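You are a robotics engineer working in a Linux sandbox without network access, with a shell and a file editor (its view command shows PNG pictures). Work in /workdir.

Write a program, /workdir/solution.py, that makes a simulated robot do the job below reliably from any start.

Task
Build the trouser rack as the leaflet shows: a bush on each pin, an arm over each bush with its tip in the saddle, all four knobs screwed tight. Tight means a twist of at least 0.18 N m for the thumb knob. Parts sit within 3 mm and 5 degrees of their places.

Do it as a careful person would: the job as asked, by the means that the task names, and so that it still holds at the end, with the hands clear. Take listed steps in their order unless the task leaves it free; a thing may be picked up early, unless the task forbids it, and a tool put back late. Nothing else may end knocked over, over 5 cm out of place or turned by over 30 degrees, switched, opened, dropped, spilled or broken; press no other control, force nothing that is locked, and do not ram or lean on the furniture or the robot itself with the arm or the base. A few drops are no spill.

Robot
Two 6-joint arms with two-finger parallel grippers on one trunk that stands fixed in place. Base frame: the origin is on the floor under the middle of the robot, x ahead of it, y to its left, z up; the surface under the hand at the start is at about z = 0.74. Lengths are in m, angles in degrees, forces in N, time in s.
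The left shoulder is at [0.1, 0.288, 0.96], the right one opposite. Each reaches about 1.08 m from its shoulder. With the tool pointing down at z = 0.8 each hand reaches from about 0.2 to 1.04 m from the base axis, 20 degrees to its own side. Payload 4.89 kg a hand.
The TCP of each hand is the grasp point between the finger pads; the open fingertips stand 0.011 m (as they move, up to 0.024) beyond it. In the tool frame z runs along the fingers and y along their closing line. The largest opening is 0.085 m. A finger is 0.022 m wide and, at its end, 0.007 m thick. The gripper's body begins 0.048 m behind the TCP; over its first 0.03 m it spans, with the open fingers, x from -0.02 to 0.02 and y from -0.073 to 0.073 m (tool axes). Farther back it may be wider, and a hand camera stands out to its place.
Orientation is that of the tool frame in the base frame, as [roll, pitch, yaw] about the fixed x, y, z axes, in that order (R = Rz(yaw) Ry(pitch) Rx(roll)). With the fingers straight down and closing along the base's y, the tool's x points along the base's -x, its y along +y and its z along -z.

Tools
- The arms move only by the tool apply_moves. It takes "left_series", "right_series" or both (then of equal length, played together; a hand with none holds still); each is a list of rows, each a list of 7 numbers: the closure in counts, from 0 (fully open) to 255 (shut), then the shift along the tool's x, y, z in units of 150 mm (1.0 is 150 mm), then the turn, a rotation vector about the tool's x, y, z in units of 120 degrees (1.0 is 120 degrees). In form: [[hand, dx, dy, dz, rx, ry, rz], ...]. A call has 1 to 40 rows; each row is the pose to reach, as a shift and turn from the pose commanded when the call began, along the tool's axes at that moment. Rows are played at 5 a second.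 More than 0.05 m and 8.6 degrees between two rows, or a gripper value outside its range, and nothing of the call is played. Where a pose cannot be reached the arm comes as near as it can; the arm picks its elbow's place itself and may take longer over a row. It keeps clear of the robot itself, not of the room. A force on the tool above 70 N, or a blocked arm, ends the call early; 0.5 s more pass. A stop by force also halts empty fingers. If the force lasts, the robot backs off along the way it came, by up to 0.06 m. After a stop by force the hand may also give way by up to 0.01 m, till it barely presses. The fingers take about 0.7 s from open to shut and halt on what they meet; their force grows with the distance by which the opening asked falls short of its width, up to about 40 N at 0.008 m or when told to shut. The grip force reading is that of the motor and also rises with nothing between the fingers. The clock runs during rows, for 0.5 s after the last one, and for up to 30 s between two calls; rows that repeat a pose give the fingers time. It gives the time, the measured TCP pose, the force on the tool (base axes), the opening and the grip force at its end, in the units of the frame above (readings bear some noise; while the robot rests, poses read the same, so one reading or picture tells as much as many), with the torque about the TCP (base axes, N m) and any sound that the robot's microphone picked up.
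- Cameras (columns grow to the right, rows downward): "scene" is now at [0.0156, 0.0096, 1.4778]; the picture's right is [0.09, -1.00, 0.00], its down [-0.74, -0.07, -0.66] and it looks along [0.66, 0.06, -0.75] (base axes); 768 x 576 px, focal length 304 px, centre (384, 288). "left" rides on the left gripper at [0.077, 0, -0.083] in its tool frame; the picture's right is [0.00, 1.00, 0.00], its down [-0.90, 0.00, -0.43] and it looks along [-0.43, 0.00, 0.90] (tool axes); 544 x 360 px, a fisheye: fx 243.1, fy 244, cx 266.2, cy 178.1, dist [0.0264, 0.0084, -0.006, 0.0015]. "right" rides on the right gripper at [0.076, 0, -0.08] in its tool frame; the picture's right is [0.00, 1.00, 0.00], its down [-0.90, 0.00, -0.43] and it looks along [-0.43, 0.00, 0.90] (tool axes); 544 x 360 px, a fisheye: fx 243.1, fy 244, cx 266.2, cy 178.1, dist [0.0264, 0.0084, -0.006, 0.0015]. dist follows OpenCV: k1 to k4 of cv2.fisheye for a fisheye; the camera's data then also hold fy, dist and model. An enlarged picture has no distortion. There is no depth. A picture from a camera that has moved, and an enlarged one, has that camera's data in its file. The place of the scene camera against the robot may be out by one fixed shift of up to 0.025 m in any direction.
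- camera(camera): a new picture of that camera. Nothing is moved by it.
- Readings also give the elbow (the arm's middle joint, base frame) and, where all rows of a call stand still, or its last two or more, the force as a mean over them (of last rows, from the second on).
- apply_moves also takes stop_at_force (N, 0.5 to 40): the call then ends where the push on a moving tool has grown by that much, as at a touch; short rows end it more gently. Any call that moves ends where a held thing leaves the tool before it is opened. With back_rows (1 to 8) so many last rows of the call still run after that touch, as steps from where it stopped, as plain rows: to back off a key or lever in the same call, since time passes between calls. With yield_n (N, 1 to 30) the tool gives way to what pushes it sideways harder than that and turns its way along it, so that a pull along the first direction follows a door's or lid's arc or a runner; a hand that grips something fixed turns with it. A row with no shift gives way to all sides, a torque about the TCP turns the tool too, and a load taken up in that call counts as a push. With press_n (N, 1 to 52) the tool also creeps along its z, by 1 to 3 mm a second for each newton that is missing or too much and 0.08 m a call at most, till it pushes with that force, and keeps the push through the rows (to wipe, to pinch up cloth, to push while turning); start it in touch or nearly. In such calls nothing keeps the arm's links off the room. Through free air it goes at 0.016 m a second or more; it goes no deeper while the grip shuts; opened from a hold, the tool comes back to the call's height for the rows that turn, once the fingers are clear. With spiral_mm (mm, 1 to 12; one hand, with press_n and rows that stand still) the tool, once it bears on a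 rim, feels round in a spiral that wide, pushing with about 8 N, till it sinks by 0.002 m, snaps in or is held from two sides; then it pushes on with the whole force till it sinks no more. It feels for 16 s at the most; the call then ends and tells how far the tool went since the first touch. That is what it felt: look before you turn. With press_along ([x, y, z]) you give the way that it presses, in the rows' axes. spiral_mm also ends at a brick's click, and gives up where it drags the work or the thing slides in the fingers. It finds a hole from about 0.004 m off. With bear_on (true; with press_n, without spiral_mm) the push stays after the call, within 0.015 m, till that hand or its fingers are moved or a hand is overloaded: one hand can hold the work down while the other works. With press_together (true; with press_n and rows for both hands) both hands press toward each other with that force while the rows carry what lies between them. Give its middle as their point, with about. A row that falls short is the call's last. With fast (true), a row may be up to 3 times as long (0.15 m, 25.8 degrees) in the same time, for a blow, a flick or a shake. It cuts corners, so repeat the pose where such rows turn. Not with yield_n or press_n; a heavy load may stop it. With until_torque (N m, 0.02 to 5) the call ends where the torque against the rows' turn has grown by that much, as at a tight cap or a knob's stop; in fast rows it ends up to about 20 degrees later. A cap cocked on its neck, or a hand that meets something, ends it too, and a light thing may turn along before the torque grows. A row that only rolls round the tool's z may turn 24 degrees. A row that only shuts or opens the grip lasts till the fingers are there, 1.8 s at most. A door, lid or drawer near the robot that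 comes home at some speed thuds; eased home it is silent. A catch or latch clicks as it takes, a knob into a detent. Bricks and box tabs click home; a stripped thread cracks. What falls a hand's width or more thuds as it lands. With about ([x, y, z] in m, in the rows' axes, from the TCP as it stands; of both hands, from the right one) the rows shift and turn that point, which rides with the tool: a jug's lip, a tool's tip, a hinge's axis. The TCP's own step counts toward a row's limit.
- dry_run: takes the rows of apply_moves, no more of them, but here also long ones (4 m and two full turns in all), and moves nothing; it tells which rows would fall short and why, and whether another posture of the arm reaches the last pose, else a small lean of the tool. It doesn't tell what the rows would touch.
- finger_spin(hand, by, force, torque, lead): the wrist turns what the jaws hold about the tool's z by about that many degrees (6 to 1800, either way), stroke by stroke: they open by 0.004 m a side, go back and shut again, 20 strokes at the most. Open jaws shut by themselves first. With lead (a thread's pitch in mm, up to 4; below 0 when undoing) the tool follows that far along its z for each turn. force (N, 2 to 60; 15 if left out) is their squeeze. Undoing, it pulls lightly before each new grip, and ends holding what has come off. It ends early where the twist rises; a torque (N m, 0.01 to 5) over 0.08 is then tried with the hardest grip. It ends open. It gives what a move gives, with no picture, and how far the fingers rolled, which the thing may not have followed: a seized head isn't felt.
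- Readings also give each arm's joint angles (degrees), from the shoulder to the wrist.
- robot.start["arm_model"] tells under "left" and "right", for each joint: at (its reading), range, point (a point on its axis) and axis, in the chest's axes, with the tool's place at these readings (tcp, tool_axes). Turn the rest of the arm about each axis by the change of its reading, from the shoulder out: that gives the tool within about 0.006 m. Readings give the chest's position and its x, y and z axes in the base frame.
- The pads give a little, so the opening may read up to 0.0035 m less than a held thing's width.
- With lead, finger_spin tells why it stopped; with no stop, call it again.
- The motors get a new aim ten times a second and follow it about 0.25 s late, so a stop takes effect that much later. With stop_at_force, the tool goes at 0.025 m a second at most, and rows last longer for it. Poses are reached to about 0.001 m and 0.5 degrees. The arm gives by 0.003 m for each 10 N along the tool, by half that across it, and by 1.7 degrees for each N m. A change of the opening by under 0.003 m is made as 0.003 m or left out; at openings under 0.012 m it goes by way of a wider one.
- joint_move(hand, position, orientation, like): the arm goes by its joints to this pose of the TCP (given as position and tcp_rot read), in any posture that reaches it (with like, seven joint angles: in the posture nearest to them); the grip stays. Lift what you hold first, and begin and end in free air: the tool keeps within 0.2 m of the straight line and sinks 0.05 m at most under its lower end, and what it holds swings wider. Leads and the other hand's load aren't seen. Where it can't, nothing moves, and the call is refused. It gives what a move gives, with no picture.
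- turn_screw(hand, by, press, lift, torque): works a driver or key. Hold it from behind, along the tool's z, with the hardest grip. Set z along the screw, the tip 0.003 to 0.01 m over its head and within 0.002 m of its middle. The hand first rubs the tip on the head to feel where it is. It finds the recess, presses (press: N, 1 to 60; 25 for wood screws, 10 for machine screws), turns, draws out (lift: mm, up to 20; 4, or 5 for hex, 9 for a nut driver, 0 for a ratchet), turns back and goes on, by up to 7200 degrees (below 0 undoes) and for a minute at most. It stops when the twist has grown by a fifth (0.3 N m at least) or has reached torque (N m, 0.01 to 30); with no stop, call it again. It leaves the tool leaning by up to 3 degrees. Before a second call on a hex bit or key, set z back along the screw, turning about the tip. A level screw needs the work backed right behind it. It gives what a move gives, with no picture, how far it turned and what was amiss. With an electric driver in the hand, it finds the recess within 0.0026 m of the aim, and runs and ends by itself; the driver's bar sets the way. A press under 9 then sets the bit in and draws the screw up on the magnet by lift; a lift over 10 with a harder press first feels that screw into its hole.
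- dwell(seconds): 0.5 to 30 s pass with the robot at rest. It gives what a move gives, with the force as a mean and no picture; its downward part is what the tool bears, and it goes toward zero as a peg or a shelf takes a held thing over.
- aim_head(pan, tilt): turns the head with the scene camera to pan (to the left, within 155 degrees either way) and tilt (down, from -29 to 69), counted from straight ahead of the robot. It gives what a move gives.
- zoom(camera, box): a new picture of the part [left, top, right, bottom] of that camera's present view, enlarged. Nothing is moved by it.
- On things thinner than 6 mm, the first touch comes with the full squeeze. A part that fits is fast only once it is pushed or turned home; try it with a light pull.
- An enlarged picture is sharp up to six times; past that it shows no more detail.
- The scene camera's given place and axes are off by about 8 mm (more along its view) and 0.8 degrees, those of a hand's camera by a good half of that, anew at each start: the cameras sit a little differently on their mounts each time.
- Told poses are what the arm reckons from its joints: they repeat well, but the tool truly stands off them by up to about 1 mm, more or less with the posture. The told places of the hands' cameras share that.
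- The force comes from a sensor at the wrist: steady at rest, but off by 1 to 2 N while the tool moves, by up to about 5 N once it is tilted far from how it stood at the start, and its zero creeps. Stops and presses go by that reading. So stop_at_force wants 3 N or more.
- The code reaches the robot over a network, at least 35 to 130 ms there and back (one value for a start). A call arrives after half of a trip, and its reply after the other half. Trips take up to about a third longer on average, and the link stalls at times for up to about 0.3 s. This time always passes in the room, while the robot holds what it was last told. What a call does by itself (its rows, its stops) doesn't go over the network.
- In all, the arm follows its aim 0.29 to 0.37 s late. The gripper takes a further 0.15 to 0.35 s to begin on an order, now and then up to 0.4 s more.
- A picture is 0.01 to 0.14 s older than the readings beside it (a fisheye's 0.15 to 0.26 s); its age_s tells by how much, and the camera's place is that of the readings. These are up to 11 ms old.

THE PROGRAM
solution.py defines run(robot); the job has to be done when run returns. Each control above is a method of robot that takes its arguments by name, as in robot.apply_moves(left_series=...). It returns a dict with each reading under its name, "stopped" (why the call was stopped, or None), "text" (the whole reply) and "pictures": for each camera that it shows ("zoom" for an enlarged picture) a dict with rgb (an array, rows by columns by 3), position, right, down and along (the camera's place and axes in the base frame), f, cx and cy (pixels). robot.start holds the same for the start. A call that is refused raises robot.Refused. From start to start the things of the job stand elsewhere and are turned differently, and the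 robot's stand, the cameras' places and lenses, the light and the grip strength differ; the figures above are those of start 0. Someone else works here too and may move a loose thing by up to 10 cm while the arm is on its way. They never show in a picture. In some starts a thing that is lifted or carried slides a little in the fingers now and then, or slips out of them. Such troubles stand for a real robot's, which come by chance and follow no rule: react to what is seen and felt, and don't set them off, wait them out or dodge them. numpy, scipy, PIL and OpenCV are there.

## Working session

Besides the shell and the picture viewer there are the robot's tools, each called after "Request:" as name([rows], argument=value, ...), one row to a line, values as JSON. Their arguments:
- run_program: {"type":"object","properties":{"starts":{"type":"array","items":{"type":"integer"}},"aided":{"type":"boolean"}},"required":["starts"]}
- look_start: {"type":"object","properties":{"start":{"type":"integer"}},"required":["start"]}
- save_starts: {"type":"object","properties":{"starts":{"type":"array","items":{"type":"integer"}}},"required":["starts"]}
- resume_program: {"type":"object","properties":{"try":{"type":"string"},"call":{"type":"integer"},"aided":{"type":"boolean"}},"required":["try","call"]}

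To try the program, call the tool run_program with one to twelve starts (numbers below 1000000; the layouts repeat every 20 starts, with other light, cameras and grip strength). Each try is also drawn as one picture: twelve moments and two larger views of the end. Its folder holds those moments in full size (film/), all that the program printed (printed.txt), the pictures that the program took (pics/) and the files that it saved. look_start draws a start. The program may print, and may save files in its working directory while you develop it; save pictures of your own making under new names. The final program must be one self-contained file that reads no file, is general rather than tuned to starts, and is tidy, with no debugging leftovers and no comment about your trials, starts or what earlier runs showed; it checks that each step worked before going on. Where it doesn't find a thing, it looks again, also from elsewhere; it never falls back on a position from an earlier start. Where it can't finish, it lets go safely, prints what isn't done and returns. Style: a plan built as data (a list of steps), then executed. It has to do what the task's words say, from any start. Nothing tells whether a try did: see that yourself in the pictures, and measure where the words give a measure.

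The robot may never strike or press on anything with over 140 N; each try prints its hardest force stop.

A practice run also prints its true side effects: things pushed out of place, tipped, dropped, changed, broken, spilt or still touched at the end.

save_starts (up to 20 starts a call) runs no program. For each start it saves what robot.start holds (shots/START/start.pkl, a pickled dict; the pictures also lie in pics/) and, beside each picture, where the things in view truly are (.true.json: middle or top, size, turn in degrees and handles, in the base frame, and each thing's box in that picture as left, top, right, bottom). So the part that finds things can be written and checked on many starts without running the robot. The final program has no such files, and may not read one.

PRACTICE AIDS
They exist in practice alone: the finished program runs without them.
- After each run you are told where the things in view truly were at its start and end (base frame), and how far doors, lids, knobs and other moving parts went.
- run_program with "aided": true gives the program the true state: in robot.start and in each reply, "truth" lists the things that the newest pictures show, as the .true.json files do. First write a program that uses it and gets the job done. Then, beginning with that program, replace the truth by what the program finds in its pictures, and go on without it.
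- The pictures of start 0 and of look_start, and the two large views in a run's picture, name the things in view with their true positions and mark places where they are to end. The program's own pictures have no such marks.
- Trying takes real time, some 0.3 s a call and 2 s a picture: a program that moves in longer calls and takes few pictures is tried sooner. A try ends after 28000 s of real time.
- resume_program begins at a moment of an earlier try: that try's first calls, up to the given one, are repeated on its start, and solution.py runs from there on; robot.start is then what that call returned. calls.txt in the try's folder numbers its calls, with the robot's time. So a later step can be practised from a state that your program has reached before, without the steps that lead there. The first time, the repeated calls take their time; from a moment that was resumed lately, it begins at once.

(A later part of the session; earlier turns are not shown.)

```bash
cd /workdir/dev; cat src/65* src/70* src/80*
```

```text
# ---------------------------------------------------------------- taking and putting down parts

def lowest(thing):
    """The height of a part's lowest point; of an arm, that of its eye."""
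    thing = Thing(EYE, thing.pose) if thing.body is ARM else thing
    return thing.edges(thing.middle + X)[0][:, 2].min()


def arm_grips(arm, floor):
    """Yields (cost, tool pose) for grips on the sleeve, as deep as the floor allows; near the eye is cheapest."""
    along = arm.pose[:3, 0]
    for back, way in itertools.product(range(55, 236, 15), (0, 180)):
        point = place(arm.pose, -back * MM * X)
        depth = min(point[2] - floor - 1.2 * MM, 10 * MM)
        tool = tool_pose(point, heading(along) + way, swing(along * [1, 1, 0], along))
        yield min(back - 55, 90) + way / 6, tool @ shift((depth - fingertip(0.014)) * Z)


def round_grips(part):
    """Yields (cost, tool pose) for grips across a bush's or knob's axis; the nearer along it, the cheaper."""
    for spin, pitch in itertools.product(range(0, 360, 30 if part.body is KNOB else 15), range(-180, 180, 10)):
        slant = np.sin(np.radians(pitch))
        tool = turn(Y, pitch + 180)
        if abs(pitch) <= 40:
            tips = np.array([-5.5 * slant, 0, (5.4 if part.body is BUSH else 2.6) + 10.5 * abs(slant)]) * MM
        else:
            tips = part.body.middle + 4 * MM * tool[:3, 2]
        tool = part.pose @ turn(Z, spin) @ shift(tips) @ tool @ shift(-fingertip(0.014) * Z)
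        lean = angle_between(tool[:3, 2], -Z)
        if lean <= MAX_LEAN:
            yield 0.6 * lean + abs(pitch), tool


def under_arm(bench, part):
    over = part.middle + 0.03 * Z
    return part.body is not ARM and any(it.clearance(over)[0] < 16 * MM for it in bench.rack() if it.body is ARM)


def best_grip(bench, hand, part, pin):
    """The best grip that there is room for; what lies under a fitted arm is gripped from the side."""
    if len(bench.spoilt) > 1:
        raise Cramped(f"the {part.body.name} cannot be gripped where it is")
    if part.body is ARM:
        floor = min(bench.frame.pose[2, 3], place(part.pose, -0.055 * X)[2] - 7 * MM)
        to_seat = bench.seat(ARM, pin).pose @ turn(Z, -heading(part.pose[:3, 0])) @ shift(-origin(part.pose))
        grips = [(cost, tool) for cost, tool in arm_grips(part, floor) if hand.reaches(to_seat @ tool)]
    else:
        floor, grips = lowest(part), round_grips(part)
    if under_arm(bench, part):
        grips = [(cost, tool) for cost, tool in grips if abs(tool[:3, 2] @ bench.frame.pose[:3, 1]) > 0.3]
    grips = [(cost + 60 * any(np.allclose(tool, it, atol=0.4) for it in bench.spoilt), tool) for cost, tool in grips]
    return bench.choose(hand, grips, SORTS[part.body].opening * MM, floor)


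def pick_up(bench, hand, part, tool):
    """Grips the part with the tool at this pose, and lifts it."""
    body, opening = part.body, SORTS[part.body].opening * MM
    bench.travel(hand, tool @ shift(-0.045 * Z), opening)
    shot = hand.look(place(tool, 0.016 * Z), 0.06 if body is ARM else 0.03)
    if fit(part, [shot], (0.3, 0.3, 0, 0, 0, 0), (0.5, 0.3), bench.rack()).match < 0.6 * SORTS[body].recognised:
        raise Failed(f"the {body.name} is no longer where it was seen")
    bench.spoilt.append(tool)
    if hand.feel(tool, 6):
        if distance(origin(hand.pose), origin(tool)) > 4 * MM:
            raise Failed(f"the fingers met something on their way down to the {body.name}")
        hand.move(hand.pose @ shift(-MM * Z))
    hand.set_gap(0)
    held = part.moved(inverse(hand.pose))
    pinch = place(held.pose, place(inverse(held.pose), np.zeros(3)) * X) if body is ARM else held.middle
    along = held.pose[:3, 0] if body is ARM else held.axis
    hand.held = held.moved(shift(-pinch * Y) @ turn_about(pinch, turn(swing(along, along * [1, 0, 1]))))
    if hand.gap < 9 * MM:
        raise Failed(f"the fingers missed the {body.name}")
    bench.spoilt.clear()
    if under_arm(bench, part):
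        across = bench.frame.pose[:3, 1]
        out = shift(-0.022 * np.sign(tool[:3, 2] @ across) * across)
        hand.move(raised(hand.aim, 4), out @ raised(hand.aim, 4), step=0.006)
    hand.move(hand.aim @ shift(-0.045 * Z), step=0.012, rest=2)
    gauge(hand)


def gauge(hand):
    """Measures how the part sits between the fingers now."""
    body = hand.held.body
    if hand.gap < 9 * MM:
        raise Failed(f"the {body.name} has left the fingers")
    before = hand.held.moved(hand.pose)
    shots = [hand.look(origin(before.pose) if body is ARM else before.middle, 0.028)]
    slack, pitches = (1, 0.3, 1, 0.5, 3, 0), (0, -10, 10, -20, 20)
    if body is ARM:
        shots.append(hand.zoom((166, 0, 366, 200)))
        slack, pitches = (1, 1, 2, 5, 2, 0.5), (0, -2, 2, -4, 4, -7, 7, -10, 10)
    offsets = lattice((8, 0, 8), 1) @ hand.pose[:3, :3].T
    pinch, across = place(hand.pose, 0.016 * Z), hand.pose[:3, 1]
    shifted = best(scan(before.moved(turn_about(pinch, turn(across, pitch))), shots, offsets, 0.7) for pitch in pitches)
    still, shifted = (sharpen(fit(start, shots, slack, (0.6,)), shots, slack) for start in (before, shifted))
    now = shifted if shifted.match > 1.15 * still.match else still
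    if now.match < 0.6 * SORTS[body].recognised:
        raise Failed(f"the {body.name} does not show between the fingers")
    hand.held = now.moved(inverse(hand.pose))


def release(hand, gap):
    """Opens the fingers and draws them straight back."""
    hand.set_gap(gap)
    hand.held = None
    hand.move(hand.aim @ shift(-0.045 * Z), step=0.015)


def put_down(bench, hand):
    """Stands the held part on a free place, as near upright as the hand can lean, and tells where."""
    held, opening = hand.held, SORTS[hand.held.body].opening * MM
    if held.body is ARM:
        places = [bench.at(PIN_X, y * hand.sign, RAIL_TOP) for y in (90, 0, -90)]
    else:
        spots = ((-40, 90), (-40, 0), (0, 290), (-60, 340), (60, 340), (0, 390))
        places = [bench.at(x, y * hand.sign, 0) for x, y in spots]
        freest = max(places, key=lambda spot: min(0.06, bench.room(origin(spot)), bench.leeway(origin(spot))))
        places = [freest @ turn(Z, spin) for spin in range(0, 360, 20)]
    options = []
    for spot in places:
        tool = spot @ inverse(held.pose)
        lean = yaw_and_lean(tool)[1]
        tool = turn_about(origin(spot), turn(unit(lean), min(0, MAX_LEAN - 3 - np.linalg.norm(lean)))) @ tool
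        options.append((0, shift((spot[2, 3] - lowest(held.moved(tool))) * Z) @ tool))
    tool = bench.choose(hand, options, opening, bench.frame.pose[2, 3])
    bench.travel(hand, raised(tool, 30))
    hand.feel(raised(tool, -1), 5)
    part = held.moved(hand.pose)
    release(hand, opening)
    return part.moved(turn_about(origin(part.pose), turn(swing(part.axis, Z)))) if part.axis[2] > 0.6 else part


def draw_out(bench, hand, part):
    """Draws a part out of a tight spot with the shut fingertips on its top, an arm by its eye; tells where to."""
    spot = grip = part.middle
    headings = np.arange(0, 360, 15)
    if part.body is ARM:
        spot, grip = origin(part.pose), place(part.pose, -0.07 * X)
        headings = lengthways(part) + np.array([-90, 90])
    way = max((0.025 * turn(Z, a)[:3, 0] for a in headings),
              key=lambda way: bench.room(grip + way / 3) + min(bench.room(grip + way), bench.leeway(spot + way)))
    top = spot + way / 8 + (spot[2] - lowest(part) + fingertip(0)) * Z
    tool = bench.choose(hand, [(0, tool_pose(top, yaw)) for yaw in range(-180, 180, 15)], 0, lowest(part))
    bench.spoilt.clear()
    bench.travel(hand, raised(tool, 30), 0)
    hand.feel(raised(tool, -6), 4)
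    hand.move(raised(hand.aim, -1), shift(way) @ raised(hand.aim, -1), step=3 * MM, rest=1)
    hand.move(raised(hand.aim, 40), step=0.01)
    return part.moved(shift(way))


def let_go(bench, hand):
    """Frees a hand after a step has failed: what it still holds is put down, and it draws back."""
    if hand.held and hand.gap > 9 * MM:
        return put_down(bench, hand)
    lost = hand.held and hand.held.moved(hand.pose)
    if lost or bench.local(origin(hand.pose))[2] < CARRY - 5:
        release(hand, max(0.03, hand.gap + (0.012 if hand.grip == SHUT else 0)))
    return lost and lost.moved(shift((bench.frame.pose[2, 3] - lowest(lost)) * Z))


# ---------------------------------------------------------------------------- building the rack

# How far askew (degrees) a part may sit in the fingers and still be put on its pin.
ASKEW = {BUSH: MAX_LEAN, ARM: 26, KNOB: 8}
# Where to try (mm from where the pin is seen) until the part goes on.
TRIES = ((0, 0), (0, 0), (0.6, 0), (-0.6, 0), (0, 0.6), (0, -0.6), (1.2, 0), (-1.2, 0), (0, 1.2), (0, -1.2))
THREAD_PITCH = 1 * MM
KNOB_GRIP = 26      # mm from a knob's foot up to the TCP
TIGHT, WELL_TIGHT = 0.22, 0.28      # N m; the task asks for 0.18


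def bringing(hand, target):
    """The tool pose that brings the held part to the target; a round part keeps its heading."""
    if hand.held.body is ARM:
        return target @ inverse(hand.held.pose)
    part = hand.held.moved(hand.aim)
    return shift(origin(target)) @ turn(swing(part.axis, Z)) @ shift(-origin(part.pose)) @ hand.aim


def slide_on(hand, meeting):
    """Lowers a bush from where it meets the pin, and tells whether it went over it."""
    free = hand.force
    for _ in range(2):
        push = hand.press(raised(meeting, -3)) - free
        meeting = shift(push * [1, 1, 0] * SIDEWAYS_GIVE) @ meeting
        if push[2] < 2:
            hand.feel(raised(meeting, RAIL_TOP - PIN_TOP), 8)
            return True
    return False


def hook_on(hand, meeting):
    """Lowers an arm's eye over the bush as far as it easily goes; a tight one is pressed home later."""
    hand.feel(raised(meeting, ARM_AXIS - SORTS[ARM].meets), 6, step=1.5 * MM)
    return hand.pose[2, 3] < meeting[2, 3] + MM


def start_thread(hand, meeting):
    """Presses a knob on the pin and turns it a little; a light pull tells whether the thread took it."""
    free = hand.force
    for depth in range(1, 6):
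        pressed = raised(meeting, -depth)
        if (hand.press(pressed) - free)[2] > 1.3:
            break
    foot, sweep = place(meeting, origin(hand.held.pose)), min(120, hand.twist + TWIST_LIMIT)
    hand.move(*(turn_about(foot, turn(Z, -a)) @ pressed for a in np.linspace(0, sweep, 18)), rest=2)
    resting = hand.pose
    for _ in range(10):
        pull = (free - hand.press(raised(hand.aim, 0.9)))[2]
        if pull > 3:
            hand.press(resting)
            return True
        if hand.pose[2, 3] > resting[2, 3] + 2 * MM:
            break
    return False


def badly_held(held, margin=0):
    """Whether the part sits too far askew, aside or out of the fingers to be put on its pin."""
    x, _, z = origin(held.pose) / MM
    return (angle_between(held.axis, -Z) > ASKEW[held.body] + margin or abs(x) > 95 + margin
            or (held.body is KNOB and z > KNOB_GRIP + 7))


def put_on(bench, hand, pin):
    """Puts the held part on its pin and lets go of it."""
    body, sort = hand.held.body, SORTS[hand.held.body]
    spins = [0] if body is ARM else range(0, 360, 15)
    options = [(0, bench.seat(body, pin).pose @ turn(Z, spin) @ inverse(hand.held.pose)) for spin in spins]
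    tool = bench.choose(hand, options, sort.opening * MM, bench.frame.pose[2, 3])
    lower = {BUSH: slide_on, ARM: hook_on, KNOB: start_thread}[body]
    for x, y in TRIES:
        top = (sight_both if body is ARM and not bench.squared else sight)(bench, hand, pin, tool)
        centre = bench.local(origin(top.pose))
        target = bench.at(centre[0] + x, centre[1] + y, sort.meets)
        bench.travel(hand, raised(shift(origin(target) - place(tool, origin(hand.held.pose))) @ tool, 18))
        gauge(hand)
        if badly_held(hand.held, 4):
            raise Failed(f"the {body.name} has shifted too far in the fingers")
        meeting = bringing(hand, target)
        hand.move(raised(meeting, 12), raised(meeting, 2.5), step=0.01, rest=3)
        if not lower(hand, meeting):
            low = hand.aim
            if not hand.feel(raised(low, (meeting[2, 3] - low[2, 3]) / MM + 18), 6, step=2 * MM):
                continue
            hand.feel(low, 10)      # the pin holds it after all
        release(hand, sort.opening * MM)
        return
    raise Failed(f"the {body.name} does not go on its pin")


def fetch(bench, hand, part, pin):
    """Takes a loose part to its pin, or first to where it can be gripped better, and tells where it is."""
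    bench.forget(part)
    try:
        pick_up(bench, hand, part, best_grip(bench, hand, part, pin))
    except Cramped:
        return draw_out(bench, hand, part)
    if badly_held(hand.held):
        return put_down(bench, hand)
    put_on(bench, hand, pin)
    return bench.seat(part.body, pin)


def on_pin(bench, part, pin):
    """Whether the part is round its pin, however high."""
    x, y, z = bench.local(origin(part.pose))
    return np.hypot(x - PIN_X, y - pin) < 4.5 and z < PIN_TOP + 1 and angle_between(part.axis, Z) < 10


def proud(bench, part):
    """By how many mm a part on its pin stands higher than its seat."""
    return bench.local(origin(part.pose))[2] - SORTS[part.body].seat


def in_saddle(bench, arm, pin):
    _, y, z = bench.local(place(arm.pose, TIP))
    return abs(y - pin) < 10 and abs(z - ARM_AXIS) < 6


def lay_tip(bench, hand, arm, pin):
    """Swings an arm whose eye is on its bush until its tip lies in the saddle."""
    opening = SORTS[ARM].opening * MM
    tool, home = (tool_pose(place(it.pose, -0.225 * X) + 0.0135 * Z, heading(it.pose[:3, 0]))
                  for it in (arm, bench.seat(ARM, pin)))
    bench.travel(hand, raised(tool, 45), opening)
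    hand.feel(tool, 6)
    hand.set_gap(0)
    over = raised(home, 12)
    hand.move(shift((over[2, 3] - tool[2, 3]) * Z) @ tool, over, step=4 * MM)
    hand.feel(home, 5)
    release(hand, opening)


def press_home(bench, hand, part):
    """Pushes a tight bush by its flange, or an arm by its eye, with a fingertip on either side of the pin."""
    gap, face = 0.017, RAIL_TOP + 4 if part.body is BUSH else ARM_AXIS + 6
    x, y, _ = bench.local(origin(part.pose))
    home = tool_pose(origin(bench.at(x, y, face)) + fingertip(gap) * Z, heading(bench.frame.pose[:3, 0]))
    bench.travel(hand, raised(home, 30), gap)
    hand.feel(home, 10)
    for depth in (5, 11, 16, 20, 23):       # the robot's arm is the spring
        push = hand.press(raised(home, -depth))[2]
        if push > 45 or (push > 18 and hand.pose[2, 3] < home[2, 3] + 0.5 * MM):
            break
    hand.press(raised(hand.pose, -1))
    release(hand, gap + 0.012)


def seat_part(bench, hand, body, pin):
    """Looks at the part and does what it needs next, until it is seen to sit on its pin."""
    sort, presses = SORTS[body], 0
    for _ in range(10):
        part = bench.lately = bench.find(hand, body)
        perched = proud(bench, part) > sort.meets - sort.seat - 1.5
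        if not on_pin(bench, part, pin) or (perched and presses):
            bench.lately, presses = fetch(bench, hand, part, pin), 0
        elif body is not KNOB and proud(bench, part) > min(1.0 + 0.6 * presses, 2.8):
            press_home(bench, hand, part)
            presses += 1
        elif body is ARM and not in_saddle(bench, part, pin):
            lay_tip(bench, hand, part, pin)
            bench.lately = bench.seat(body, pin)
        else:
            bench.note_fitted(part, pin)
            return
    raise Failed(f"the {body.name} does not come to sit on its pin")


def make_sure(bench, hand, body, pin):
    """If a pin has not looked as it should, sees to the part that was fitted to it last."""
    if bench.in_doubt and body:
        lately, bench.lately = bench.lately, bench.seat(body, pin)
        bench.fitted = [part for part in bench.fitted if part != (body, pin)]
        seat_part(bench, hand, body, pin)
        bench.lately = lately
    bench.in_doubt = False


def fit_part(bench, side, body, pin):
    hand = take_turn(bench, side)
    if hand.held:
        bench.lately = let_go(bench, hand)
    make_sure(bench, hand, {BUSH: None, ARM: BUSH, KNOB: ARM}[body], pin)
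    seat_part(bench, hand, body, pin)


def steps_to(degrees, step):
    return np.linspace(0, degrees, int(abs(degrees) / step) + 2)[1:]


def wind_back(hand, centre, degrees):
    """Opens the fingers and turns them back round the knob."""
    apart = counts(0.044)
    hand.roll([(apart, 0, 0)] + [(apart, -a, 0) for a in steps_to(degrees, 23.9)])
    hand.move(tool_pose(centre, yaw_and_lean(hand.aim)[0]))


def grip_knob(hand):
    hand.set_gap(0)
    if abs(hand.gap - 0.027) > 3 * MM:
        raise Failed("the fingers did not shut on the knob")


def pull_tight(hand):
    """Grips the knob, turns it on by small steps and gives the highest twist that it bore."""
    zero, twists = hand.steady_torque(), [0.0]
    grip_knob(hand)
    while max(twists) < WELL_TIGHT and len(twists) < 18 and hand.twist > -TWIST_LIMIT:
        hand.roll([(SHUT, 4, 0)] * 2)
        twists.append((hand.steady_torque() if hand.torque - zero > TIGHT else hand.torque) - zero)
    return max(twists)


def screw_tight(bench, side, pin):
    """Runs a knob down its thread stroke by stroke, pulls it tight and looks whether it is right down."""
    hand, screens = take_turn(bench, side), bench.rack(but=(KNOB, pin))
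    make_sure(bench, hand, KNOB, pin)
    knob = bench.examine(hand, bench.seat(KNOB, pin), screens)
    if knob.match < SORTS[KNOB].recognised or not on_pin(bench, knob, pin):
        raise Moved("the knob is not where its pin was last seen")
    centre = knob.middle + (KNOB_GRIP * MM - KNOB.middle[2]) * Z
    bottom = bench.at(0, 0, SORTS[KNOB].seat + KNOB_GRIP)[2, 3]
    tool = tool_pose(centre, heading(knob.pose[:3, 0]) % 30)
    bench.travel(hand, raised(tool, 25), 0.044)
    if hand.feel(tool, 6):
        raise Failed("the fingers met something on their way down to the knob")
    for _ in range(16):
        wind_back(hand, centre, 30 * ((TWIST_LIMIT - hand.twist) // 30))     # by whole flutes
        grip_knob(hand)
        start = hand.twist
        stroke = steps_to(30 * ((TWIST_LIMIT + start) // 30), 14)
        stopped = hand.roll([(SHUT, a, a / 360 * THREAD_PITCH) for a in stroke], until_torque=0.12)
        centre[2] = max(bottom, centre[2] - (start - hand.twist) / 360 * THREAD_PITCH)
        if stopped:
            wind_back(hand, centre, 90 * (hand.twist < 0))
            twist = pull_tight(hand)
            if twist > TIGHT:
                break
    else:
        raise Failed("the knob does not come tight")
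    release(hand, 0.044)
    knob = bench.examine(hand, bench.seat(KNOB, pin), screens)
    if not on_pin(bench, knob, pin) or proud(bench, knob) > 2.5:
        raise Failed("the knob is tight but not down on its arm")
    print(f"A knob is down and bears {twist:.2f} N m.")


# ------------------------------------------------------------------------------------- the plan

Step = collections.namedtuple("Step", "title action arguments")
STATIONS = [("left" if pin > 0 else "right", "outer" if abs(pin) > 90 else "inner", pin) for pin in PIN_YS]
ATTEMPTS = 8


def fitting(body):
    return [Step(f"put the {body.name} on the {which} {side} pin", fit_part, (side, body, pin))
            for side, which, pin in STATIONS]


PLAN = [
    Step("spot the frame", spot_frame, ()),
    *(Step(f"see the {side} hand's fingers", find_fingers, (side,)) for side in ("right", "left")),
    Step("find the frame", find_frame, ("left",)),
    *fitting(BUSH),
    *(Step(f"true up the {side} camera", true_up_camera, (side, pin))
      for side, which, pin in reversed(STATIONS) if which == "outer"),
    *fitting(ARM),
    *(step for fit_knob, (side, which, pin) in zip(fitting(KNOB), STATIONS)
      for step in (fit_knob, Step(f"screw the {which} {side} knob tight", screw_tight, (side, pin)))),
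    Step("take the hands clear", park, ()),
]


def recover(bench, trouble):
    """Frees the hands after a failure, and finds the frame anew if that is in doubt."""
    try:
        for hand in bench.hands.values():
            bench.lately = let_go(bench, hand) or bench.lately
        if isinstance(trouble, Moved):
            bench.in_doubt = True
            spot_frame(bench)
            find_frame(bench, "left")
    except (Failed, bench.robot.Refused) as more:
        print(f"While recovering: {more}")


def carry_out(bench, step):
    for _ in range(ATTEMPTS):
        try:
            step.action(bench, *step.arguments)
            return True
        except (Failed, bench.robot.Refused) as trouble:
            print(f"Trying to {step.title}: {trouble}")
            recover(bench, trouble)
    return False


def run(robot):
    bench = Bench(robot)
    for number, step in enumerate(PLAN):
        if not carry_out(bench, step):
            carry_out(bench, PLAN[-1])
            print("Not done: " + "; ".join(left.title for left in PLAN[number:-1] or PLAN[-1:]) + ".")
            return
    print("The rack is built: four bushes, four arms, four knobs screwed tight.")
```

```bash
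cd /workdir; grep -nE "open\(|pickle|truth|trace|import os|import sys|np\.load|imread|imwrite|TODO|run 0|start [0-9]" solution.py; md5sum solution.py; cat dev/src/*.py | md5sum; python3 -m pyflakes solution.py 2>&1 | head; cp solution.py dev/final_031.py
```

```text
7dcdca7ddf9e84372ac8c086f9a86b6d  solution.py
7dcdca7ddf9e84372ac8c086f9a86b6d  -
python3.13: No module named pyflakes
```

Request:
run_program(starts=[208,209,210,211,212,213,214,215,216,217,218,219], aided=false)

```text
start 208: the program ran to its end; ended at 1520 s after 835 calls; force stops 0; side effects: none; picture: runs/031_start208/film.png
truly, at the start (base frame, m): rack frame middle [0.675, 0.01, 0.775], turned -90.0 degrees; nylon bush middle [0.56, 0.26, 0.756], turned -90.0 degrees; trouser arm middle [0.675, 0.325, 0.762], turned -90.0 degrees; nylon bush middle [0.608, 0.267, 0.756], turned -30.0 degrees; trouser arm middle [0.713, 0.412, 0.759], turned -94.0 degrees; nylon bush middle [0.56, -0.24, 0.756], turned -90.0 degrees; trouser arm middle [0.675, -0.305, 0.762], turned -90.0 degrees; nylon bush middle [0.657, -0.427, 0.756], turned -167.0 degrees; trouser arm middle [0.675, -0.37, 0.762], turned -90.0 degrees; thumb knob middle [0.775, 0.265, 0.756], turned 161.0 degrees; thumb knob middle [0.837, 0.267, 0.756], turned -23.0 degrees; thumb knob middle [0.717, -0.435, 0.754], turned 13.0 degrees; thumb knob middle [0.839, -0.244, 0.756], turned 78.0 degrees; cream work board middle [0.675, 0.01, 0.748], turned -90.0 degrees; olive lounge shorts middle [0.999, 0.235, 0.77], its own corners (two of the hem, then the upper outer ends) [[1.048, 0.226, 0.741], [1.044, 0.337, 0.741], [0.927, 0.36, 0.744], [0.902, 0.218, 0.743]], the middle of its top edge [0.976, 0.316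, 0.741], 19% lying open; rack leaflet middle [1.047, -0.416, 0.873], turned -74.0 degrees
truly, at the end (base frame, m): rack frame middle [0.676, 0.01, 0.775], turned -90.0 degrees; nylon bush middle [0.808, 0.055, 0.786], turned -55.0 degrees; trouser arm middle [0.673, 0.054, 0.788], turned -90.0 degrees; nylon bush middle [0.809, 0.145, 0.786], turned -45.0 degrees; trouser arm middle [0.674, 0.145, 0.788], turned -90.0 degrees; nylon bush middle [0.808, -0.035, 0.786], turned -75.0 degrees; trouser arm middle [0.673, -0.035, 0.788], turned -90.0 degrees; nylon bush middle [0.808, -0.125, 0.786], turned -137.0 degrees; trouser arm middle [0.673, -0.125, 0.788], turned -90.0 degrees; thumb knob middle [0.808, 0.055, 0.803], turned 105.0 degrees; thumb knob middle [0.808, 0.145, 0.803], turned -52.0 degrees; thumb knob middle [0.809, -0.125, 0.803], turned 85.0 degrees; thumb knob middle [0.808, -0.035, 0.803], turned 62.0 degrees
Trying to put the bush on the inner left pin: the bush is no longer where it was seen
A knob is down and bears 0.31 N m.
A knob is down and bears 0.31 N m.
A knob is down and bears 0.28 N m.
A knob is down and bears 0.34 N m.
The rack is built: four bushes, four arms, four knobs screwed tight.

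start 209: the program ran to its end; ended at 1485 s after 825 calls; force stops 0; side effects: none; picture: runs/031_start209/film.png
truly, at the start (base frame, m): rack frame middle [0.642, -0.072, 0.775], turned -83.0 degrees; nylon bush middle [0.465, 0.187, 0.756], turned 26.0 degrees; trouser arm middle [0.619, 0.244, 0.762], turned -89.0 degrees; nylon bush middle [0.594, 0.174, 0.756], turned 130.0 degrees; trouser arm middle [0.617, 0.309, 0.762], turned -89.0 degrees; nylon bush middle [0.518, -0.324, 0.756], turned -89.0 degrees; trouser arm middle [0.635, -0.386, 0.762], turned -89.0 degrees; nylon bush middle [0.646, -0.499, 0.756], turned -78.0 degrees; trouser arm middle [0.636, -0.451, 0.762], turned -89.0 degrees; thumb knob middle [0.776, 0.204, 0.756], turned -106.0 degrees; thumb knob middle [0.653, 0.187, 0.756], turned 112.0 degrees; thumb knob middle [0.668, -0.32, 0.756], turned -89.0 degrees; thumb knob middle [0.738, -0.318, 0.756], turned -89.0 degrees; cream work board middle [0.627, -0.071, 0.748], turned -89.0 degrees
truly, at the end (base frame, m): rack frame middle [0.642, -0.073, 0.775], turned -83.0 degrees; nylon bush middle [0.756, 0.078, 0.786], turned -42.0 degrees; trouser arm middle [0.633, -0.029, 0.788], turned -83.0 degrees; nylon bush middle [0.767, -0.011, 0.786], turned 115.0 degrees; trouser arm middle [0.622, 0.06, 0.788], turned -83.0 degrees; nylon bush middle [0.779, -0.101, 0.786], turned -82.0 degrees; trouser arm middle [0.645, -0.118, 0.788], turned -82.0 degrees; nylon bush middle [0.791, -0.19, 0.786], turned -73.0 degrees; trouser arm middle [0.658, -0.207, 0.788], turned -83.0 degrees; thumb knob middle [0.756, 0.078, 0.803], turned -154.0 degrees; thumb knob middle [0.767, -0.011, 0.803], turned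 85.0 degrees; thumb knob middle [0.791, -0.19, 0.803], turned -96.0 degrees; thumb knob middle [0.779, -0.101, 0.803], turned -93.0 degrees
Trying to put the arm on the outer right pin: the right hand did not get to its place (stopped in row 7 (right hand): the held thing left the tool; the commanded pose is now the measured one)
A knob is down and bears 0.30 N m.
A knob is down and bears 0.34 N m.
A knob is down and bears 0.30 N m.
A knob is down and bears 0.34 N m.
The rack is built: four bushes, four arms, four knobs screwed tight.

start 210: the program ran to its end; ended at 1492 s after 822 calls; force stops 0; side effects: none; picture: runs/031_start210/film.png
truly, at the start (base frame, m): rack frame middle [0.538, -0.035, 0.775], turned -90.0 degrees; nylon bush middle [0.413, 0.242, 0.756], turned -170.0 degrees; trouser arm middle [0.536, 0.28, 0.762], turned -90.0 degrees; nylon bush middle [0.479, 0.213, 0.756], turned -113.0 degrees; trouser arm middle [0.559, 0.357, 0.759], turned -102.0 degrees; nylon bush middle [0.535, -0.471, 0.756], turned -17.0 degrees; trouser arm middle [0.539, -0.35, 0.762], turned -90.0 degrees; nylon bush middle [0.377, -0.286, 0.756], turned 108.0 degrees; trouser arm middle [0.539, -0.415, 0.762], turned -90.0 degrees; thumb knob middle [0.533, 0.224, 0.756], turned -161.0 degrees; thumb knob middle [0.631, 0.23, 0.756], turned -178.0 degrees; thumb knob middle [0.542, -0.304, 0.756], turned -162.0 degrees; thumb knob middle [0.604, -0.293, 0.756], turned -61.0 degrees; rack leaflet middle [0.841, -0.458, 0.873], turned -87.0 degrees; white lounge t-shirt middle [0.838, -0.132, 0.784], its own corners (two of the hem, then the upper outer ends) [[0.932, -0.124, 0.743], [0.828, -0.15, 0.742], [0.919, -0.003, 0.752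], [0.907, -0.192, 0.741]], the middle of its top edge [0.728, -0.1, 0.745], 12% lying open; cream work board middle [0.538, -0.035, 0.748], turned -90.0 degrees
truly, at the end (base frame, m): rack frame middle [0.539, -0.035, 0.775], turned -90.0 degrees; nylon bush middle [0.67, 0.101, 0.786], turned -117.0 degrees; trouser arm middle [0.536, 0.01, 0.788], turned -90.0 degrees; nylon bush middle [0.671, 0.011, 0.786], turned -128.0 degrees; trouser arm middle [0.535, 0.1, 0.788], turned -90.0 degrees; nylon bush middle [0.671, -0.17, 0.786], turned 12.0 degrees; trouser arm middle [0.536, -0.079, 0.788], turned -90.0 degrees; nylon bush middle [0.671, -0.079, 0.786], turned 123.0 degrees; trouser arm middle [0.535, -0.17, 0.788], turned -90.0 degrees; thumb knob middle [0.67, 0.101, 0.803], turned 155.0 degrees; thumb knob middle [0.671, 0.011, 0.803], turned 138.0 degrees; thumb knob middle [0.671, -0.169, 0.803], turned -177.0 degrees; thumb knob middle [0.671, -0.079, 0.803], turned -90.0 degrees
A knob is down and bears 0.29 N m.
A knob is down and bears 0.33 N m.
A knob is down and bears 0.34 N m.
A knob is down and bears 0.30 N m.
The rack is built: four bushes, four arms, four knobs screwed tight.

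start 211: the program ran to its end; ended at 1484 s after 810 calls; force stops 0; side effects: none; picture: runs/031_start211/film.png
truly, at the start (base frame, m): rack frame middle [0.526, -0.098, 0.775], turned -89.0 degrees; nylon bush middle [0.346, -0.062, 0.752], turned -74.0 degrees; trouser arm middle [0.52, 0.217, 0.762], turned -89.0 degrees; nylon bush middle [0.476, 0.151, 0.756], turned -89.0 degrees; trouser arm middle [0.559, 0.323, 0.755], turned 85.0 degrees; nylon bush middle [0.524, -0.365, 0.756], turned 61.0 degrees; trouser arm middle [0.532, -0.413, 0.762], turned -89.0 degrees; nylon bush middle [0.373, -0.378, 0.756], turned 10.0 degrees; trouser arm middle [0.534, -0.478, 0.762], turned -89.0 degrees; thumb knob middle [0.543, 0.177, 0.756], turned -4.0 degrees; thumb knob middle [0.626, 0.154, 0.756], turned -89.0 degrees; thumb knob middle [0.471, -0.34, 0.756], turned 126.0 degrees; thumb knob middle [0.675, -0.364, 0.756], turned 150.0 degrees; rack leaflet middle [0.895, -0.507, 0.873], turned -94.0 degrees; white lounge t-shirt middle [0.838, -0.182, 0.784], its own corners (two of the hem, then the upper outer ends) [[0.932, -0.174, 0.743], [0.828, -0.2, 0.742], [0.919, -0.053, 0.752], [0.907, -0.242, 0.741]], the middle of its top edge [0.728, -0.15, 0.745], 12% lying open; cream work board middle [0.526, -0.098, 0.748], turned -89.0 degrees
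truly, at the end (base frame, m): rack frame middle [0.528, -0.098, 0.775], turned -89.0 degrees; nylon bush middle [0.657, 0.038, 0.786], turned -49.0 degrees; trouser arm middle [0.524, -0.053, 0.788], turned -89.0 degrees; nylon bush middle [0.658, -0.051, 0.786], turned -103.0 degrees; trouser arm middle [0.522, 0.036, 0.788], turned -89.0 degrees; nylon bush middle [0.66, -0.142, 0.786], turned 92.0 degrees; trouser arm middle [0.525, -0.144, 0.788], turned -89.0 degrees; nylon bush middle [0.661, -0.231, 0.786], turned 56.0 degrees; trouser arm middle [0.527, -0.233, 0.788], turned -89.0 degrees; thumb knob middle [0.657, 0.039, 0.803], turned -42.0 degrees; thumb knob middle [0.659, -0.051, 0.803], turned 174.0 degrees; thumb knob middle [0.66, -0.141, 0.803], turned 61.0 degrees; thumb knob middle [0.662, -0.231, 0.803], turned 72.0 degrees
A knob is down and bears 0.29 N m.
A knob is down and bears 0.29 N m.
A knob is down and bears 0.29 N m.
A knob is down and bears 0.29 N m.
The rack is built: four bushes, four arms, four knobs screwed tight.

start 212: the program ran to its end; ended at 1620 s after 894 calls; force stops 0; side effects: none; picture: runs/031_start212/film.png
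truly, at the start (base frame, m): rack frame middle [0.475, -0.04, 0.775], turned -90.0 degrees; nylon bush middle [0.351, 0.196, 0.756], turned 162.0 degrees; trouser arm middle [0.475, 0.275, 0.762], turned -90.0 degrees; nylon bush middle [0.463, 0.217, 0.756], turned -111.0 degrees; trouser arm middle [0.475, 0.34, 0.762], turned -90.0 degrees; nylon bush middle [0.444, -0.487, 0.753], turned -32.0 degrees; trouser arm middle [0.475, -0.355, 0.762], turned -90.0 degrees; nylon bush middle [0.394, -0.465, 0.756], turned -137.0 degrees; trouser arm middle [0.475, -0.42, 0.762], turned -90.0 degrees; thumb knob middle [0.54, 0.21, 0.756], turned 99.0 degrees; thumb knob middle [0.607, 0.215, 0.756], turned 83.0 degrees; thumb knob middle [0.438, -0.294, 0.756], turned -45.0 degrees; thumb knob middle [0.536, -0.302, 0.756], turned 93.0 degrees; rack leaflet middle [0.801, -0.459, 0.873], turned -92.0 degrees; cream work board middle [0.475, -0.04, 0.748], turned -90.0 degrees; olive lounge shorts middle [0.799, 0.184, 0.77], its own corners (two of the hem, then the upper outer ends) [[0.848, 0.176, 0.741], [0.844, 0.287, 0.741], [0.728, 0.309, 0.744], [0.702, 0.168, 0.743]], the middle of its top edge [0.776, 0.266, 0.741], 19% lying open
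truly, at the end (base frame, m): rack frame middle [0.475, -0.04, 0.775], turned -90.0 degrees; nylon bush middle [0.606, 0.005, 0.786], turned 177.0 degrees; trouser arm middle [0.472, 0.005, 0.788], turned -90.0 degrees; nylon bush middle [0.607, 0.095, 0.786], turned -114.0 degrees; trouser arm middle [0.472, 0.094, 0.788], turned -90.0 degrees; nylon bush middle [0.607, -0.175, 0.786], turned 30.0 degrees; trouser arm middle [0.472, -0.085, 0.788], turned -90.0 degrees; trouser arm middle [0.472, -0.175, 0.788], turned -90.0 degrees; thumb knob middle [0.607, 0.095, 0.803], turned 66.0 degrees; thumb knob middle [0.607, 0.005, 0.803], turned -43.0 degrees; thumb knob middle [0.607, -0.085, 0.803], turned -156.0 degrees; thumb knob middle [0.607, -0.175, 0.803], turned 91.0 degrees; rack leaflet middle [0.801, -0.459, 0.873], turned -92.0 degrees
Trying to put the knob on the inner left pin: the left hand did not get to its place (stopped in row 6 (left hand): the held thing left the tool; the commanded pose is now the measured one)
A knob is down and bears 0.33 N m.
A knob is down and bears 0.29 N m.
A knob is down and bears 0.33 N m.
A knob is down and bears 0.32 N m.
The rack is built: four bushes, four arms, four knobs screwed tight.

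start 213: the program ran to its end; ended at 1458 s after 777 calls; force stops 0; side effects: none; picture: runs/031_start213/film.png
truly, at the start (base frame, m): rack frame middle [0.625, 0.06, 0.775], turned -90.0 degrees; nylon bush middle [0.446, 0.224, 0.753], turned -4.0 degrees; trouser arm middle [0.625, 0.375, 0.762], turned -90.0 degrees; nylon bush middle [0.591, 0.309, 0.756], turned -157.0 degrees; trouser arm middle [0.657, 0.488, 0.755], turned -80.0 degrees; nylon bush middle [0.583, -0.372, 0.756], turned 65.0 degrees; trouser arm middle [0.668, -0.253, 0.76], turned 90.0 degrees; nylon bush middle [0.568, -0.183, 0.756], turned -117.0 degrees; trouser arm middle [0.625, -0.32, 0.762], turned -90.0 degrees; thumb knob middle [0.638, 0.32, 0.756], turned 66.0 degrees; thumb knob middle [0.73, 0.31, 0.756], turned -90.0 degrees; thumb knob middle [0.624, -0.19, 0.756], turned -165.0 degrees; thumb knob middle [0.726, -0.21, 0.756], turned -15.0 degrees; cream work board middle [0.625, 0.06, 0.748], turned -90.0 degrees; olive lounge shorts middle [0.949, 0.284, 0.77], its own corners (two of the hem, then the upper outer ends) [[0.998, 0.276, 0.741], [0.994, 0.387, 0.741], [0.878, 0.409, 0.744], [0.852, 0.268, 0.743]], the middle of its top edge [0.926, 0.366, 0.741], 19% lying open; rack leaflet middle [1.007, -0.349, 0.873], turned -89.0 degrees
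truly, at the end (base frame, m): rack frame middle [0.626, 0.06, 0.775], turned -90.0 degrees; nylon bush middle [0.758, 0.105, 0.786], turned -13.0 degrees; trouser arm middle [0.624, 0.105, 0.788], turned -90.0 degrees; nylon bush middle [0.759, 0.195, 0.786], turned -172.0 degrees; trouser arm middle [0.624, 0.194, 0.788], turned -90.0 degrees; nylon bush middle [0.758, -0.075, 0.786], turned 91.0 degrees; trouser arm middle [0.624, 0.015, 0.788], turned -90.0 degrees; nylon bush middle [0.759, 0.015, 0.786], turned -118.0 degrees; trouser arm middle [0.622, -0.075, 0.788], turned -90.0 degrees; thumb knob middle [0.758, 0.195, 0.803], turned 18.0 degrees; thumb knob middle [0.758, 0.105, 0.803], turned -146.0 degrees; thumb knob middle [0.758, 0.015, 0.803], turned 118.0 degrees; thumb knob middle [0.758, -0.075, 0.803], turned -19.0 degrees
A knob is down and bears 0.28 N m.
A knob is down and bears 0.29 N m.
A knob is down and bears 0.34 N m.
A knob is down and bears 0.31 N m.
The rack is built: four bushes, four arms, four knobs screwed tight.

start 214: the program ran to its end; ended at 1590 s after 859 calls; force stops 0; side effects: none; picture: runs/031_start214/film.png
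truly, at the start (base frame, m): rack frame middle [0.632, -0.014, 0.775], turned -89.0 degrees; nylon bush middle [0.484, 0.232, 0.756], turned -64.0 degrees; trouser arm middle [0.624, 0.301, 0.762], turned -89.0 degrees; nylon bush middle [0.608, 0.255, 0.756], turned 122.0 degrees; trouser arm middle [0.622, 0.366, 0.762], turned -89.0 degrees; nylon bush middle [0.523, -0.266, 0.756], turned -89.0 degrees; trouser arm middle [0.64, -0.329, 0.762], turned -89.0 degrees; nylon bush middle [0.593, -0.265, 0.756], turned -89.0 degrees; trouser arm middle [0.67, -0.458, 0.754], turned -69.0 degrees; thumb knob middle [0.661, 0.237, 0.756], turned -89.0 degrees; thumb knob middle [0.778, 0.24, 0.756], turned -134.0 degrees; thumb knob middle [0.638, -0.255, 0.756], turned 46.0 degrees; thumb knob middle [0.789, -0.281, 0.756], turned -70.0 degrees; cream work board middle [0.632, -0.014, 0.748], turned -89.0 degrees; white lounge t-shirt middle [0.938, -0.133, 0.784], its own corners (two of the hem, then the upper outer ends) [[1.032, -0.125, 0.743], [0.928, -0.151, 0.742], [1.019, -0.004, 0.752], [1.007, -0.192, 0.741]], the middle of its top edge [0.828, -0.101, 0.745], 12% lying open
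truly, at the end (base frame, m): rack frame middle [0.634, -0.013, 0.775], turned -89.0 degrees; nylon bush middle [0.765, 0.035, 0.786], turned -85.0 degrees; trouser arm middle [0.63, 0.032, 0.788], turned -89.0 degrees; nylon bush middle [0.763, 0.125, 0.786], turned 109.0 degrees; trouser arm middle [0.628, 0.122, 0.788], turned -89.0 degrees; nylon bush middle [0.769, -0.145, 0.786], turned -73.0 degrees; trouser arm middle [0.632, -0.058, 0.788], turned -89.0 degrees; nylon bush middle [0.767, -0.055, 0.786], turned -72.0 degrees; trouser arm middle [0.634, -0.148, 0.788], turned -89.0 degrees; thumb knob middle [0.763, 0.125, 0.803], turned -116.0 degrees; thumb knob middle [0.765, 0.035, 0.803], turned -167.0 degrees; thumb knob middle [0.767, -0.055, 0.803], turned -30.0 degrees; thumb knob middle [0.769, -0.145, 0.803], turned 150.0 degrees
A knob is down and bears 0.29 N m.
A knob is down and bears 0.33 N m.
A knob is down and bears 0.29 N m.
A knob is down and bears 0.31 N m.
The rack is built: four bushes, four arms, four knobs screwed tight.

start 215: the program ran to its end; ended at 1498 s after 825 calls; force stops 0; side effects: none; picture: runs/031_start215/film.png
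truly, at the start (base frame, m): rack frame middle [0.589, 0.024, 0.775], turned -90.0 degrees; nylon bush middle [0.535, 0.265, 0.756], turned 79.0 degrees; trouser arm middle [0.586, 0.339, 0.762], turned -90.0 degrees; nylon bush middle [0.43, 0.271, 0.756], turned -176.0 degrees; trouser arm middle [0.586, 0.404, 0.762], turned -90.0 degrees; nylon bush middle [0.398, -0.257, 0.748], turned -139.0 degrees; trouser arm middle [0.591, -0.291, 0.762], turned -90.0 degrees; nylon bush middle [0.546, -0.227, 0.756], turned -90.0 degrees; trouser arm middle [0.563, -0.366, 0.759], turned -92.0 degrees; thumb knob middle [0.645, 0.288, 0.756], turned -36.0 degrees; thumb knob middle [0.692, 0.275, 0.756], turned -90.0 degrees; thumb knob middle [0.497, -0.231, 0.756], turned -94.0 degrees; thumb knob middle [0.729, -0.223, 0.756], turned -3.0 degrees; white lounge t-shirt middle [0.888, -0.083, 0.784], its own corners (two of the hem, then the upper outer ends) [[0.982, -0.075, 0.743], [0.878, -0.101, 0.742], [0.969, 0.046, 0.752], [0.957, -0.142, 0.741]], the middle of its top edge [0.778, -0.051, 0.745], 12% lying open; cream work board middle [0.589, 0.024, 0.748], turned -90.0 degrees; rack leaflet middle [0.961, -0.416, 0.873], turned -103.0 degrees
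truly, at the end (base frame, m): rack frame middle [0.59, 0.024, 0.775], turned -90.0 degrees; nylon bush middle [0.721, 0.07, 0.786], turned 62.0 degrees; trouser arm middle [0.586, 0.069, 0.788], turned -90.0 degrees; nylon bush middle [0.721, 0.159, 0.786], turned -177.0 degrees; trouser arm middle [0.586, 0.159, 0.788], turned -90.0 degrees; nylon bush middle [0.722, -0.111, 0.786], turned -122.0 degrees; trouser arm middle [0.587, -0.022, 0.788], turned -90.0 degrees; nylon bush middle [0.721, -0.021, 0.786], turned -55.0 degrees; trouser arm middle [0.588, -0.111, 0.788], turned -90.0 degrees; thumb knob middle [0.721, 0.069, 0.803], turned -86.0 degrees; thumb knob middle [0.721, 0.159, 0.803], turned -116.0 degrees; thumb knob middle [0.723, -0.111, 0.803], turned -122.0 degrees; thumb knob middle [0.722, -0.021, 0.803], turned -25.0 degrees
Trying to put the bush on the inner left pin: the bush is no longer where it was seen
A knob is down and bears 0.28 N m.
A knob is down and bears 0.29 N m.
A knob is down and bears 0.29 N m.
A knob is down and bears 0.29 N m.
The rack is built: four bushes, four arms, four knobs screwed tight.

start 216: the program ran to its end; ended at 1513 s after 833 calls; force stops 0; side effects: none; picture: runs/031_start216/film.png
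truly, at the start (base frame, m): rack frame middle [0.675, 0.06, 0.775], turned -90.0 degrees; nylon bush middle [0.496, 0.212, 0.752], turned -68.0 degrees; trouser arm middle [0.675, 0.375, 0.762], turned -90.0 degrees; nylon bush middle [0.661, 0.294, 0.756], turned 105.0 degrees; trouser arm middle [0.702, 0.431, 0.759], turned -88.0 degrees; nylon bush middle [0.512, -0.172, 0.756], turned -103.0 degrees; trouser arm middle [0.675, -0.255, 0.762], turned -90.0 degrees; nylon bush middle [0.63, -0.19, 0.756], turned -90.0 degrees; trouser arm middle [0.675, -0.32, 0.762], turned -90.0 degrees; thumb knob middle [0.833, 0.324, 0.756], turned 133.0 degrees; thumb knob middle [0.72, 0.316, 0.756], turned 175.0 degrees; thumb knob middle [0.72, -0.385, 0.755], turned 20.0 degrees; thumb knob middle [0.82, -0.184, 0.756], turned -108.0 degrees; cream work board middle [0.675, 0.06, 0.748], turned -90.0 degrees
truly, at the end (base frame, m): rack frame middle [0.674, 0.06, 0.775], turned -90.0 degrees; nylon bush middle [0.805, 0.105, 0.786], turned -71.0 degrees; trouser arm middle [0.67, 0.105, 0.788], turned -90.0 degrees; nylon bush middle [0.806, 0.195, 0.786], turned 45.0 degrees; trouser arm middle [0.671, 0.195, 0.788], turned -90.0 degrees; nylon bush middle [0.806, -0.075, 0.786], turned -103.0 degrees; trouser arm middle [0.671, 0.016, 0.788], turned -90.0 degrees; nylon bush middle [0.806, 0.016, 0.786], turned -91.0 degrees; trouser arm middle [0.671, -0.074, 0.788], turned -90.0 degrees; thumb knob middle [0.806, 0.195, 0.803], turned 95.0 degrees; thumb knob middle [0.806, 0.105, 0.803], turned 120.0 degrees; thumb knob middle [0.806, -0.075, 0.803], turned 87.0 degrees; thumb knob middle [0.806, 0.015, 0.803], turned -81.0 degrees
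Trying to put the knob on the inner left pin: the left hand did not get to its place (stopped in row 4 (left hand): the held thing left the tool; the commanded pose is now the measured one)
A knob is down and bears 0.30 N m.
A knob is down and bears 0.31 N m.
A knob is down and bears 0.28 N m.
A knob is down and bears 0.28 N m.
The rack is built: four bushes, four arms, four knobs screwed tight.

start 217: the program ran to its end; ended at 1547 s after 833 calls; force stops 0; side effects: none; picture: runs/031_start217/film.png
truly, at the start (base frame, m): rack frame middle [0.679, -0.052, 0.775], turned -89.0 degrees; nylon bush middle [0.599, 0.395, 0.753], turned 162.0 degrees; trouser arm middle [0.673, 0.263, 0.762], turned -89.0 degrees; nylon bush middle [0.565, 0.211, 0.756], turned 102.0 degrees; trouser arm middle [0.672, 0.328, 0.762], turned -89.0 degrees; nylon bush middle [0.504, -0.233, 0.753], turned -78.0 degrees; trouser arm middle [0.685, -0.367, 0.762], turned -89.0 degrees; nylon bush middle [0.548, -0.321, 0.756], turned -165.0 degrees; trouser arm middle [0.679, -0.464, 0.755], turned -66.0 degrees; thumb knob middle [0.838, 0.22, 0.756], turned -12.0 degrees; thumb knob middle [0.68, 0.189, 0.756], turned 34.0 degrees; thumb knob middle [0.695, -0.31, 0.756], turned -6.0 degrees; thumb knob middle [0.753, -0.313, 0.756], turned 174.0 degrees; cream work board middle [0.679, -0.052, 0.748], turned -89.0 degrees; olive lounge shorts middle [0.999, 0.185, 0.77], its own corners (two of the hem, then the upper outer ends) [[1.048, 0.176, 0.741], [1.044, 0.287, 0.741], [0.927, 0.31, 0.744], [0.902, 0.168, 0.743]], the middle of its top edge [0.976, 0.266, 0.741], 19% lying open
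truly, at the end (base frame, m): rack frame middle [0.679, -0.052, 0.775], turned -89.0 degrees; nylon bush middle [0.809, 0.084, 0.786], turned 88.0 degrees; trouser arm middle [0.675, -0.007, 0.788], turned -89.0 degrees; nylon bush middle [0.81, -0.005, 0.786], turned 103.0 degrees; trouser arm middle [0.675, 0.082, 0.788], turned -89.0 degrees; nylon bush middle [0.812, -0.096, 0.786], turned -75.0 degrees; trouser arm middle [0.677, -0.097, 0.788], turned -89.0 degrees; nylon bush middle [0.813, -0.186, 0.786], turned -165.0 degrees; trouser arm middle [0.679, -0.187, 0.788], turned -89.0 degrees; thumb knob middle [0.809, 0.085, 0.803], turned -55.0 degrees; thumb knob middle [0.811, -0.005, 0.803], turned 35.0 degrees; thumb knob middle [0.812, -0.095, 0.803], turned -32.0 degrees; thumb knob middle [0.814, -0.185, 0.803], turned 137.0 degrees
A knob is down and bears 0.29 N m.
A knob is down and bears 0.29 N m.
A knob is down and bears 0.31 N m.
A knob is down and bears 0.29 N m.
The rack is built: four bushes, four arms, four knobs screwed tight.

start 218: the program ran to its end; ended at 1559 s after 828 calls; force stops 0; side effects: none; picture: runs/031_start218/film.png
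truly, at the start (base frame, m): rack frame middle [0.675, 0.01, 0.775], turned -90.0 degrees; nylon bush middle [0.53, 0.278, 0.756], turned 115.0 degrees; trouser arm middle [0.675, 0.325, 0.762], turned -90.0 degrees; nylon bush middle [0.494, 0.237, 0.752], turned 57.0 degrees; trouser arm middle [0.675, 0.39, 0.762], turned -90.0 degrees; nylon bush middle [0.689, -0.416, 0.756], turned 117.0 degrees; trouser arm middle [0.675, -0.305, 0.762], turned -90.0 degrees; nylon bush middle [0.648, -0.244, 0.756], turned -143.0 degrees; trouser arm middle [0.675, -0.37, 0.762], turned -90.0 degrees; thumb knob middle [0.687, 0.282, 0.756], turned -98.0 degrees; thumb knob middle [0.759, 0.276, 0.756], turned -156.0 degrees; thumb knob middle [0.71, -0.24, 0.756], turned -90.0 degrees; thumb knob middle [0.741, -0.414, 0.756], turned 80.0 degrees; cream work board middle [0.675, 0.01, 0.748], turned -90.0 degrees
truly, at the end (base frame, m): rack frame middle [0.676, 0.01, 0.775], turned -90.0 degrees; nylon bush middle [0.808, 0.145, 0.786], turned 99.0 degrees; trouser arm middle [0.674, 0.055, 0.788], turned -90.0 degrees; nylon bush middle [0.809, 0.055, 0.786], turned 51.0 degrees; trouser arm middle [0.673, 0.145, 0.788], turned -90.0 degrees; nylon bush middle [0.808, -0.125, 0.786], turned 146.0 degrees; trouser arm middle [0.674, -0.035, 0.788], turned -90.0 degrees; nylon bush middle [0.808, -0.036, 0.786], turned -128.0 degrees; trouser arm middle [0.673, -0.125, 0.788], turned -90.0 degrees; thumb knob middle [0.808, 0.145, 0.803], turned -161.0 degrees; thumb knob middle [0.808, 0.055, 0.803], turned 150.0 degrees; thumb knob middle [0.808, -0.035, 0.803], turned -141.0 degrees; thumb knob middle [0.808, -0.125, 0.803], turned 94.0 degrees
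A knob is down and bears 0.33 N m.
A knob is down and bears 0.29 N m.
A knob is down and bears 0.28 N m.
A knob is down and bears 0.30 N m.
The rack is built: four bushes, four arms, four knobs screwed tight.

start 219: the program ran to its end; ended at 1481 s after 836 calls; force stops 0; side effects: none; picture: runs/031_start219/film.png
truly, at the start (base frame, m): rack frame middle [0.575, 0.01, 0.775], turned -90.0 degrees; nylon bush middle [0.491, 0.276, 0.756], turned -122.0 degrees; trouser arm middle [0.575, 0.325, 0.762], turned -90.0 degrees; nylon bush middle [0.499, 0.428, 0.756], turned 93.0 degrees; trouser arm middle [0.575, 0.39, 0.762], turned -90.0 degrees; nylon bush middle [0.424, -0.247, 0.756], turned 169.0 degrees; trouser arm middle [0.575, -0.305, 0.762], turned -90.0 degrees; nylon bush middle [0.589, -0.224, 0.756], turned 150.0 degrees; trouser arm middle [0.575, -0.37, 0.762], turned -90.0 degrees; thumb knob middle [0.61, 0.26, 0.756], turned -90.0 degrees; thumb knob middle [0.712, 0.269, 0.756], turned -168.0 degrees; thumb knob middle [0.543, -0.436, 0.754], turned 110.0 degrees; thumb knob middle [0.75, -0.229, 0.755], turned 120.0 degrees; cream work board middle [0.575, 0.01, 0.748], turned -90.0 degrees
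truly, at the end (base frame, m): rack frame middle [0.576, 0.01, 0.775], turned -90.0 degrees; nylon bush middle [0.708, 0.054, 0.786], turned -137.0 degrees; trouser arm middle [0.573, 0.055, 0.788], turned -90.0 degrees; nylon bush middle [0.708, 0.144, 0.786], turned 32.0 degrees; trouser arm middle [0.573, 0.145, 0.788], turned -90.0 degrees; nylon bush middle [0.707, -0.125, 0.786], turned -178.0 degrees; trouser arm middle [0.573, -0.035, 0.788], turned -90.0 degrees; nylon bush middle [0.708, -0.036, 0.786], turned 92.0 degrees; trouser arm middle [0.571, -0.125, 0.788], turned -90.0 degrees; thumb knob middle [0.708, 0.054, 0.803], turned -118.0 degrees; thumb knob middle [0.708, 0.144, 0.803], turned 154.0 degrees; thumb knob middle [0.707, -0.126, 0.803], turned 175.0 degrees; thumb knob middle [0.708, -0.036, 0.803], turned 118.0 degrees
A knob is down and bears 0.30 N m.
A knob is down and bears 0.30 N m.
A knob is down and bears 0.33 N m.
A knob is down and bears 0.28 N m.
The rack is built: four bushes, four arms, four knobs screwed tight.
```

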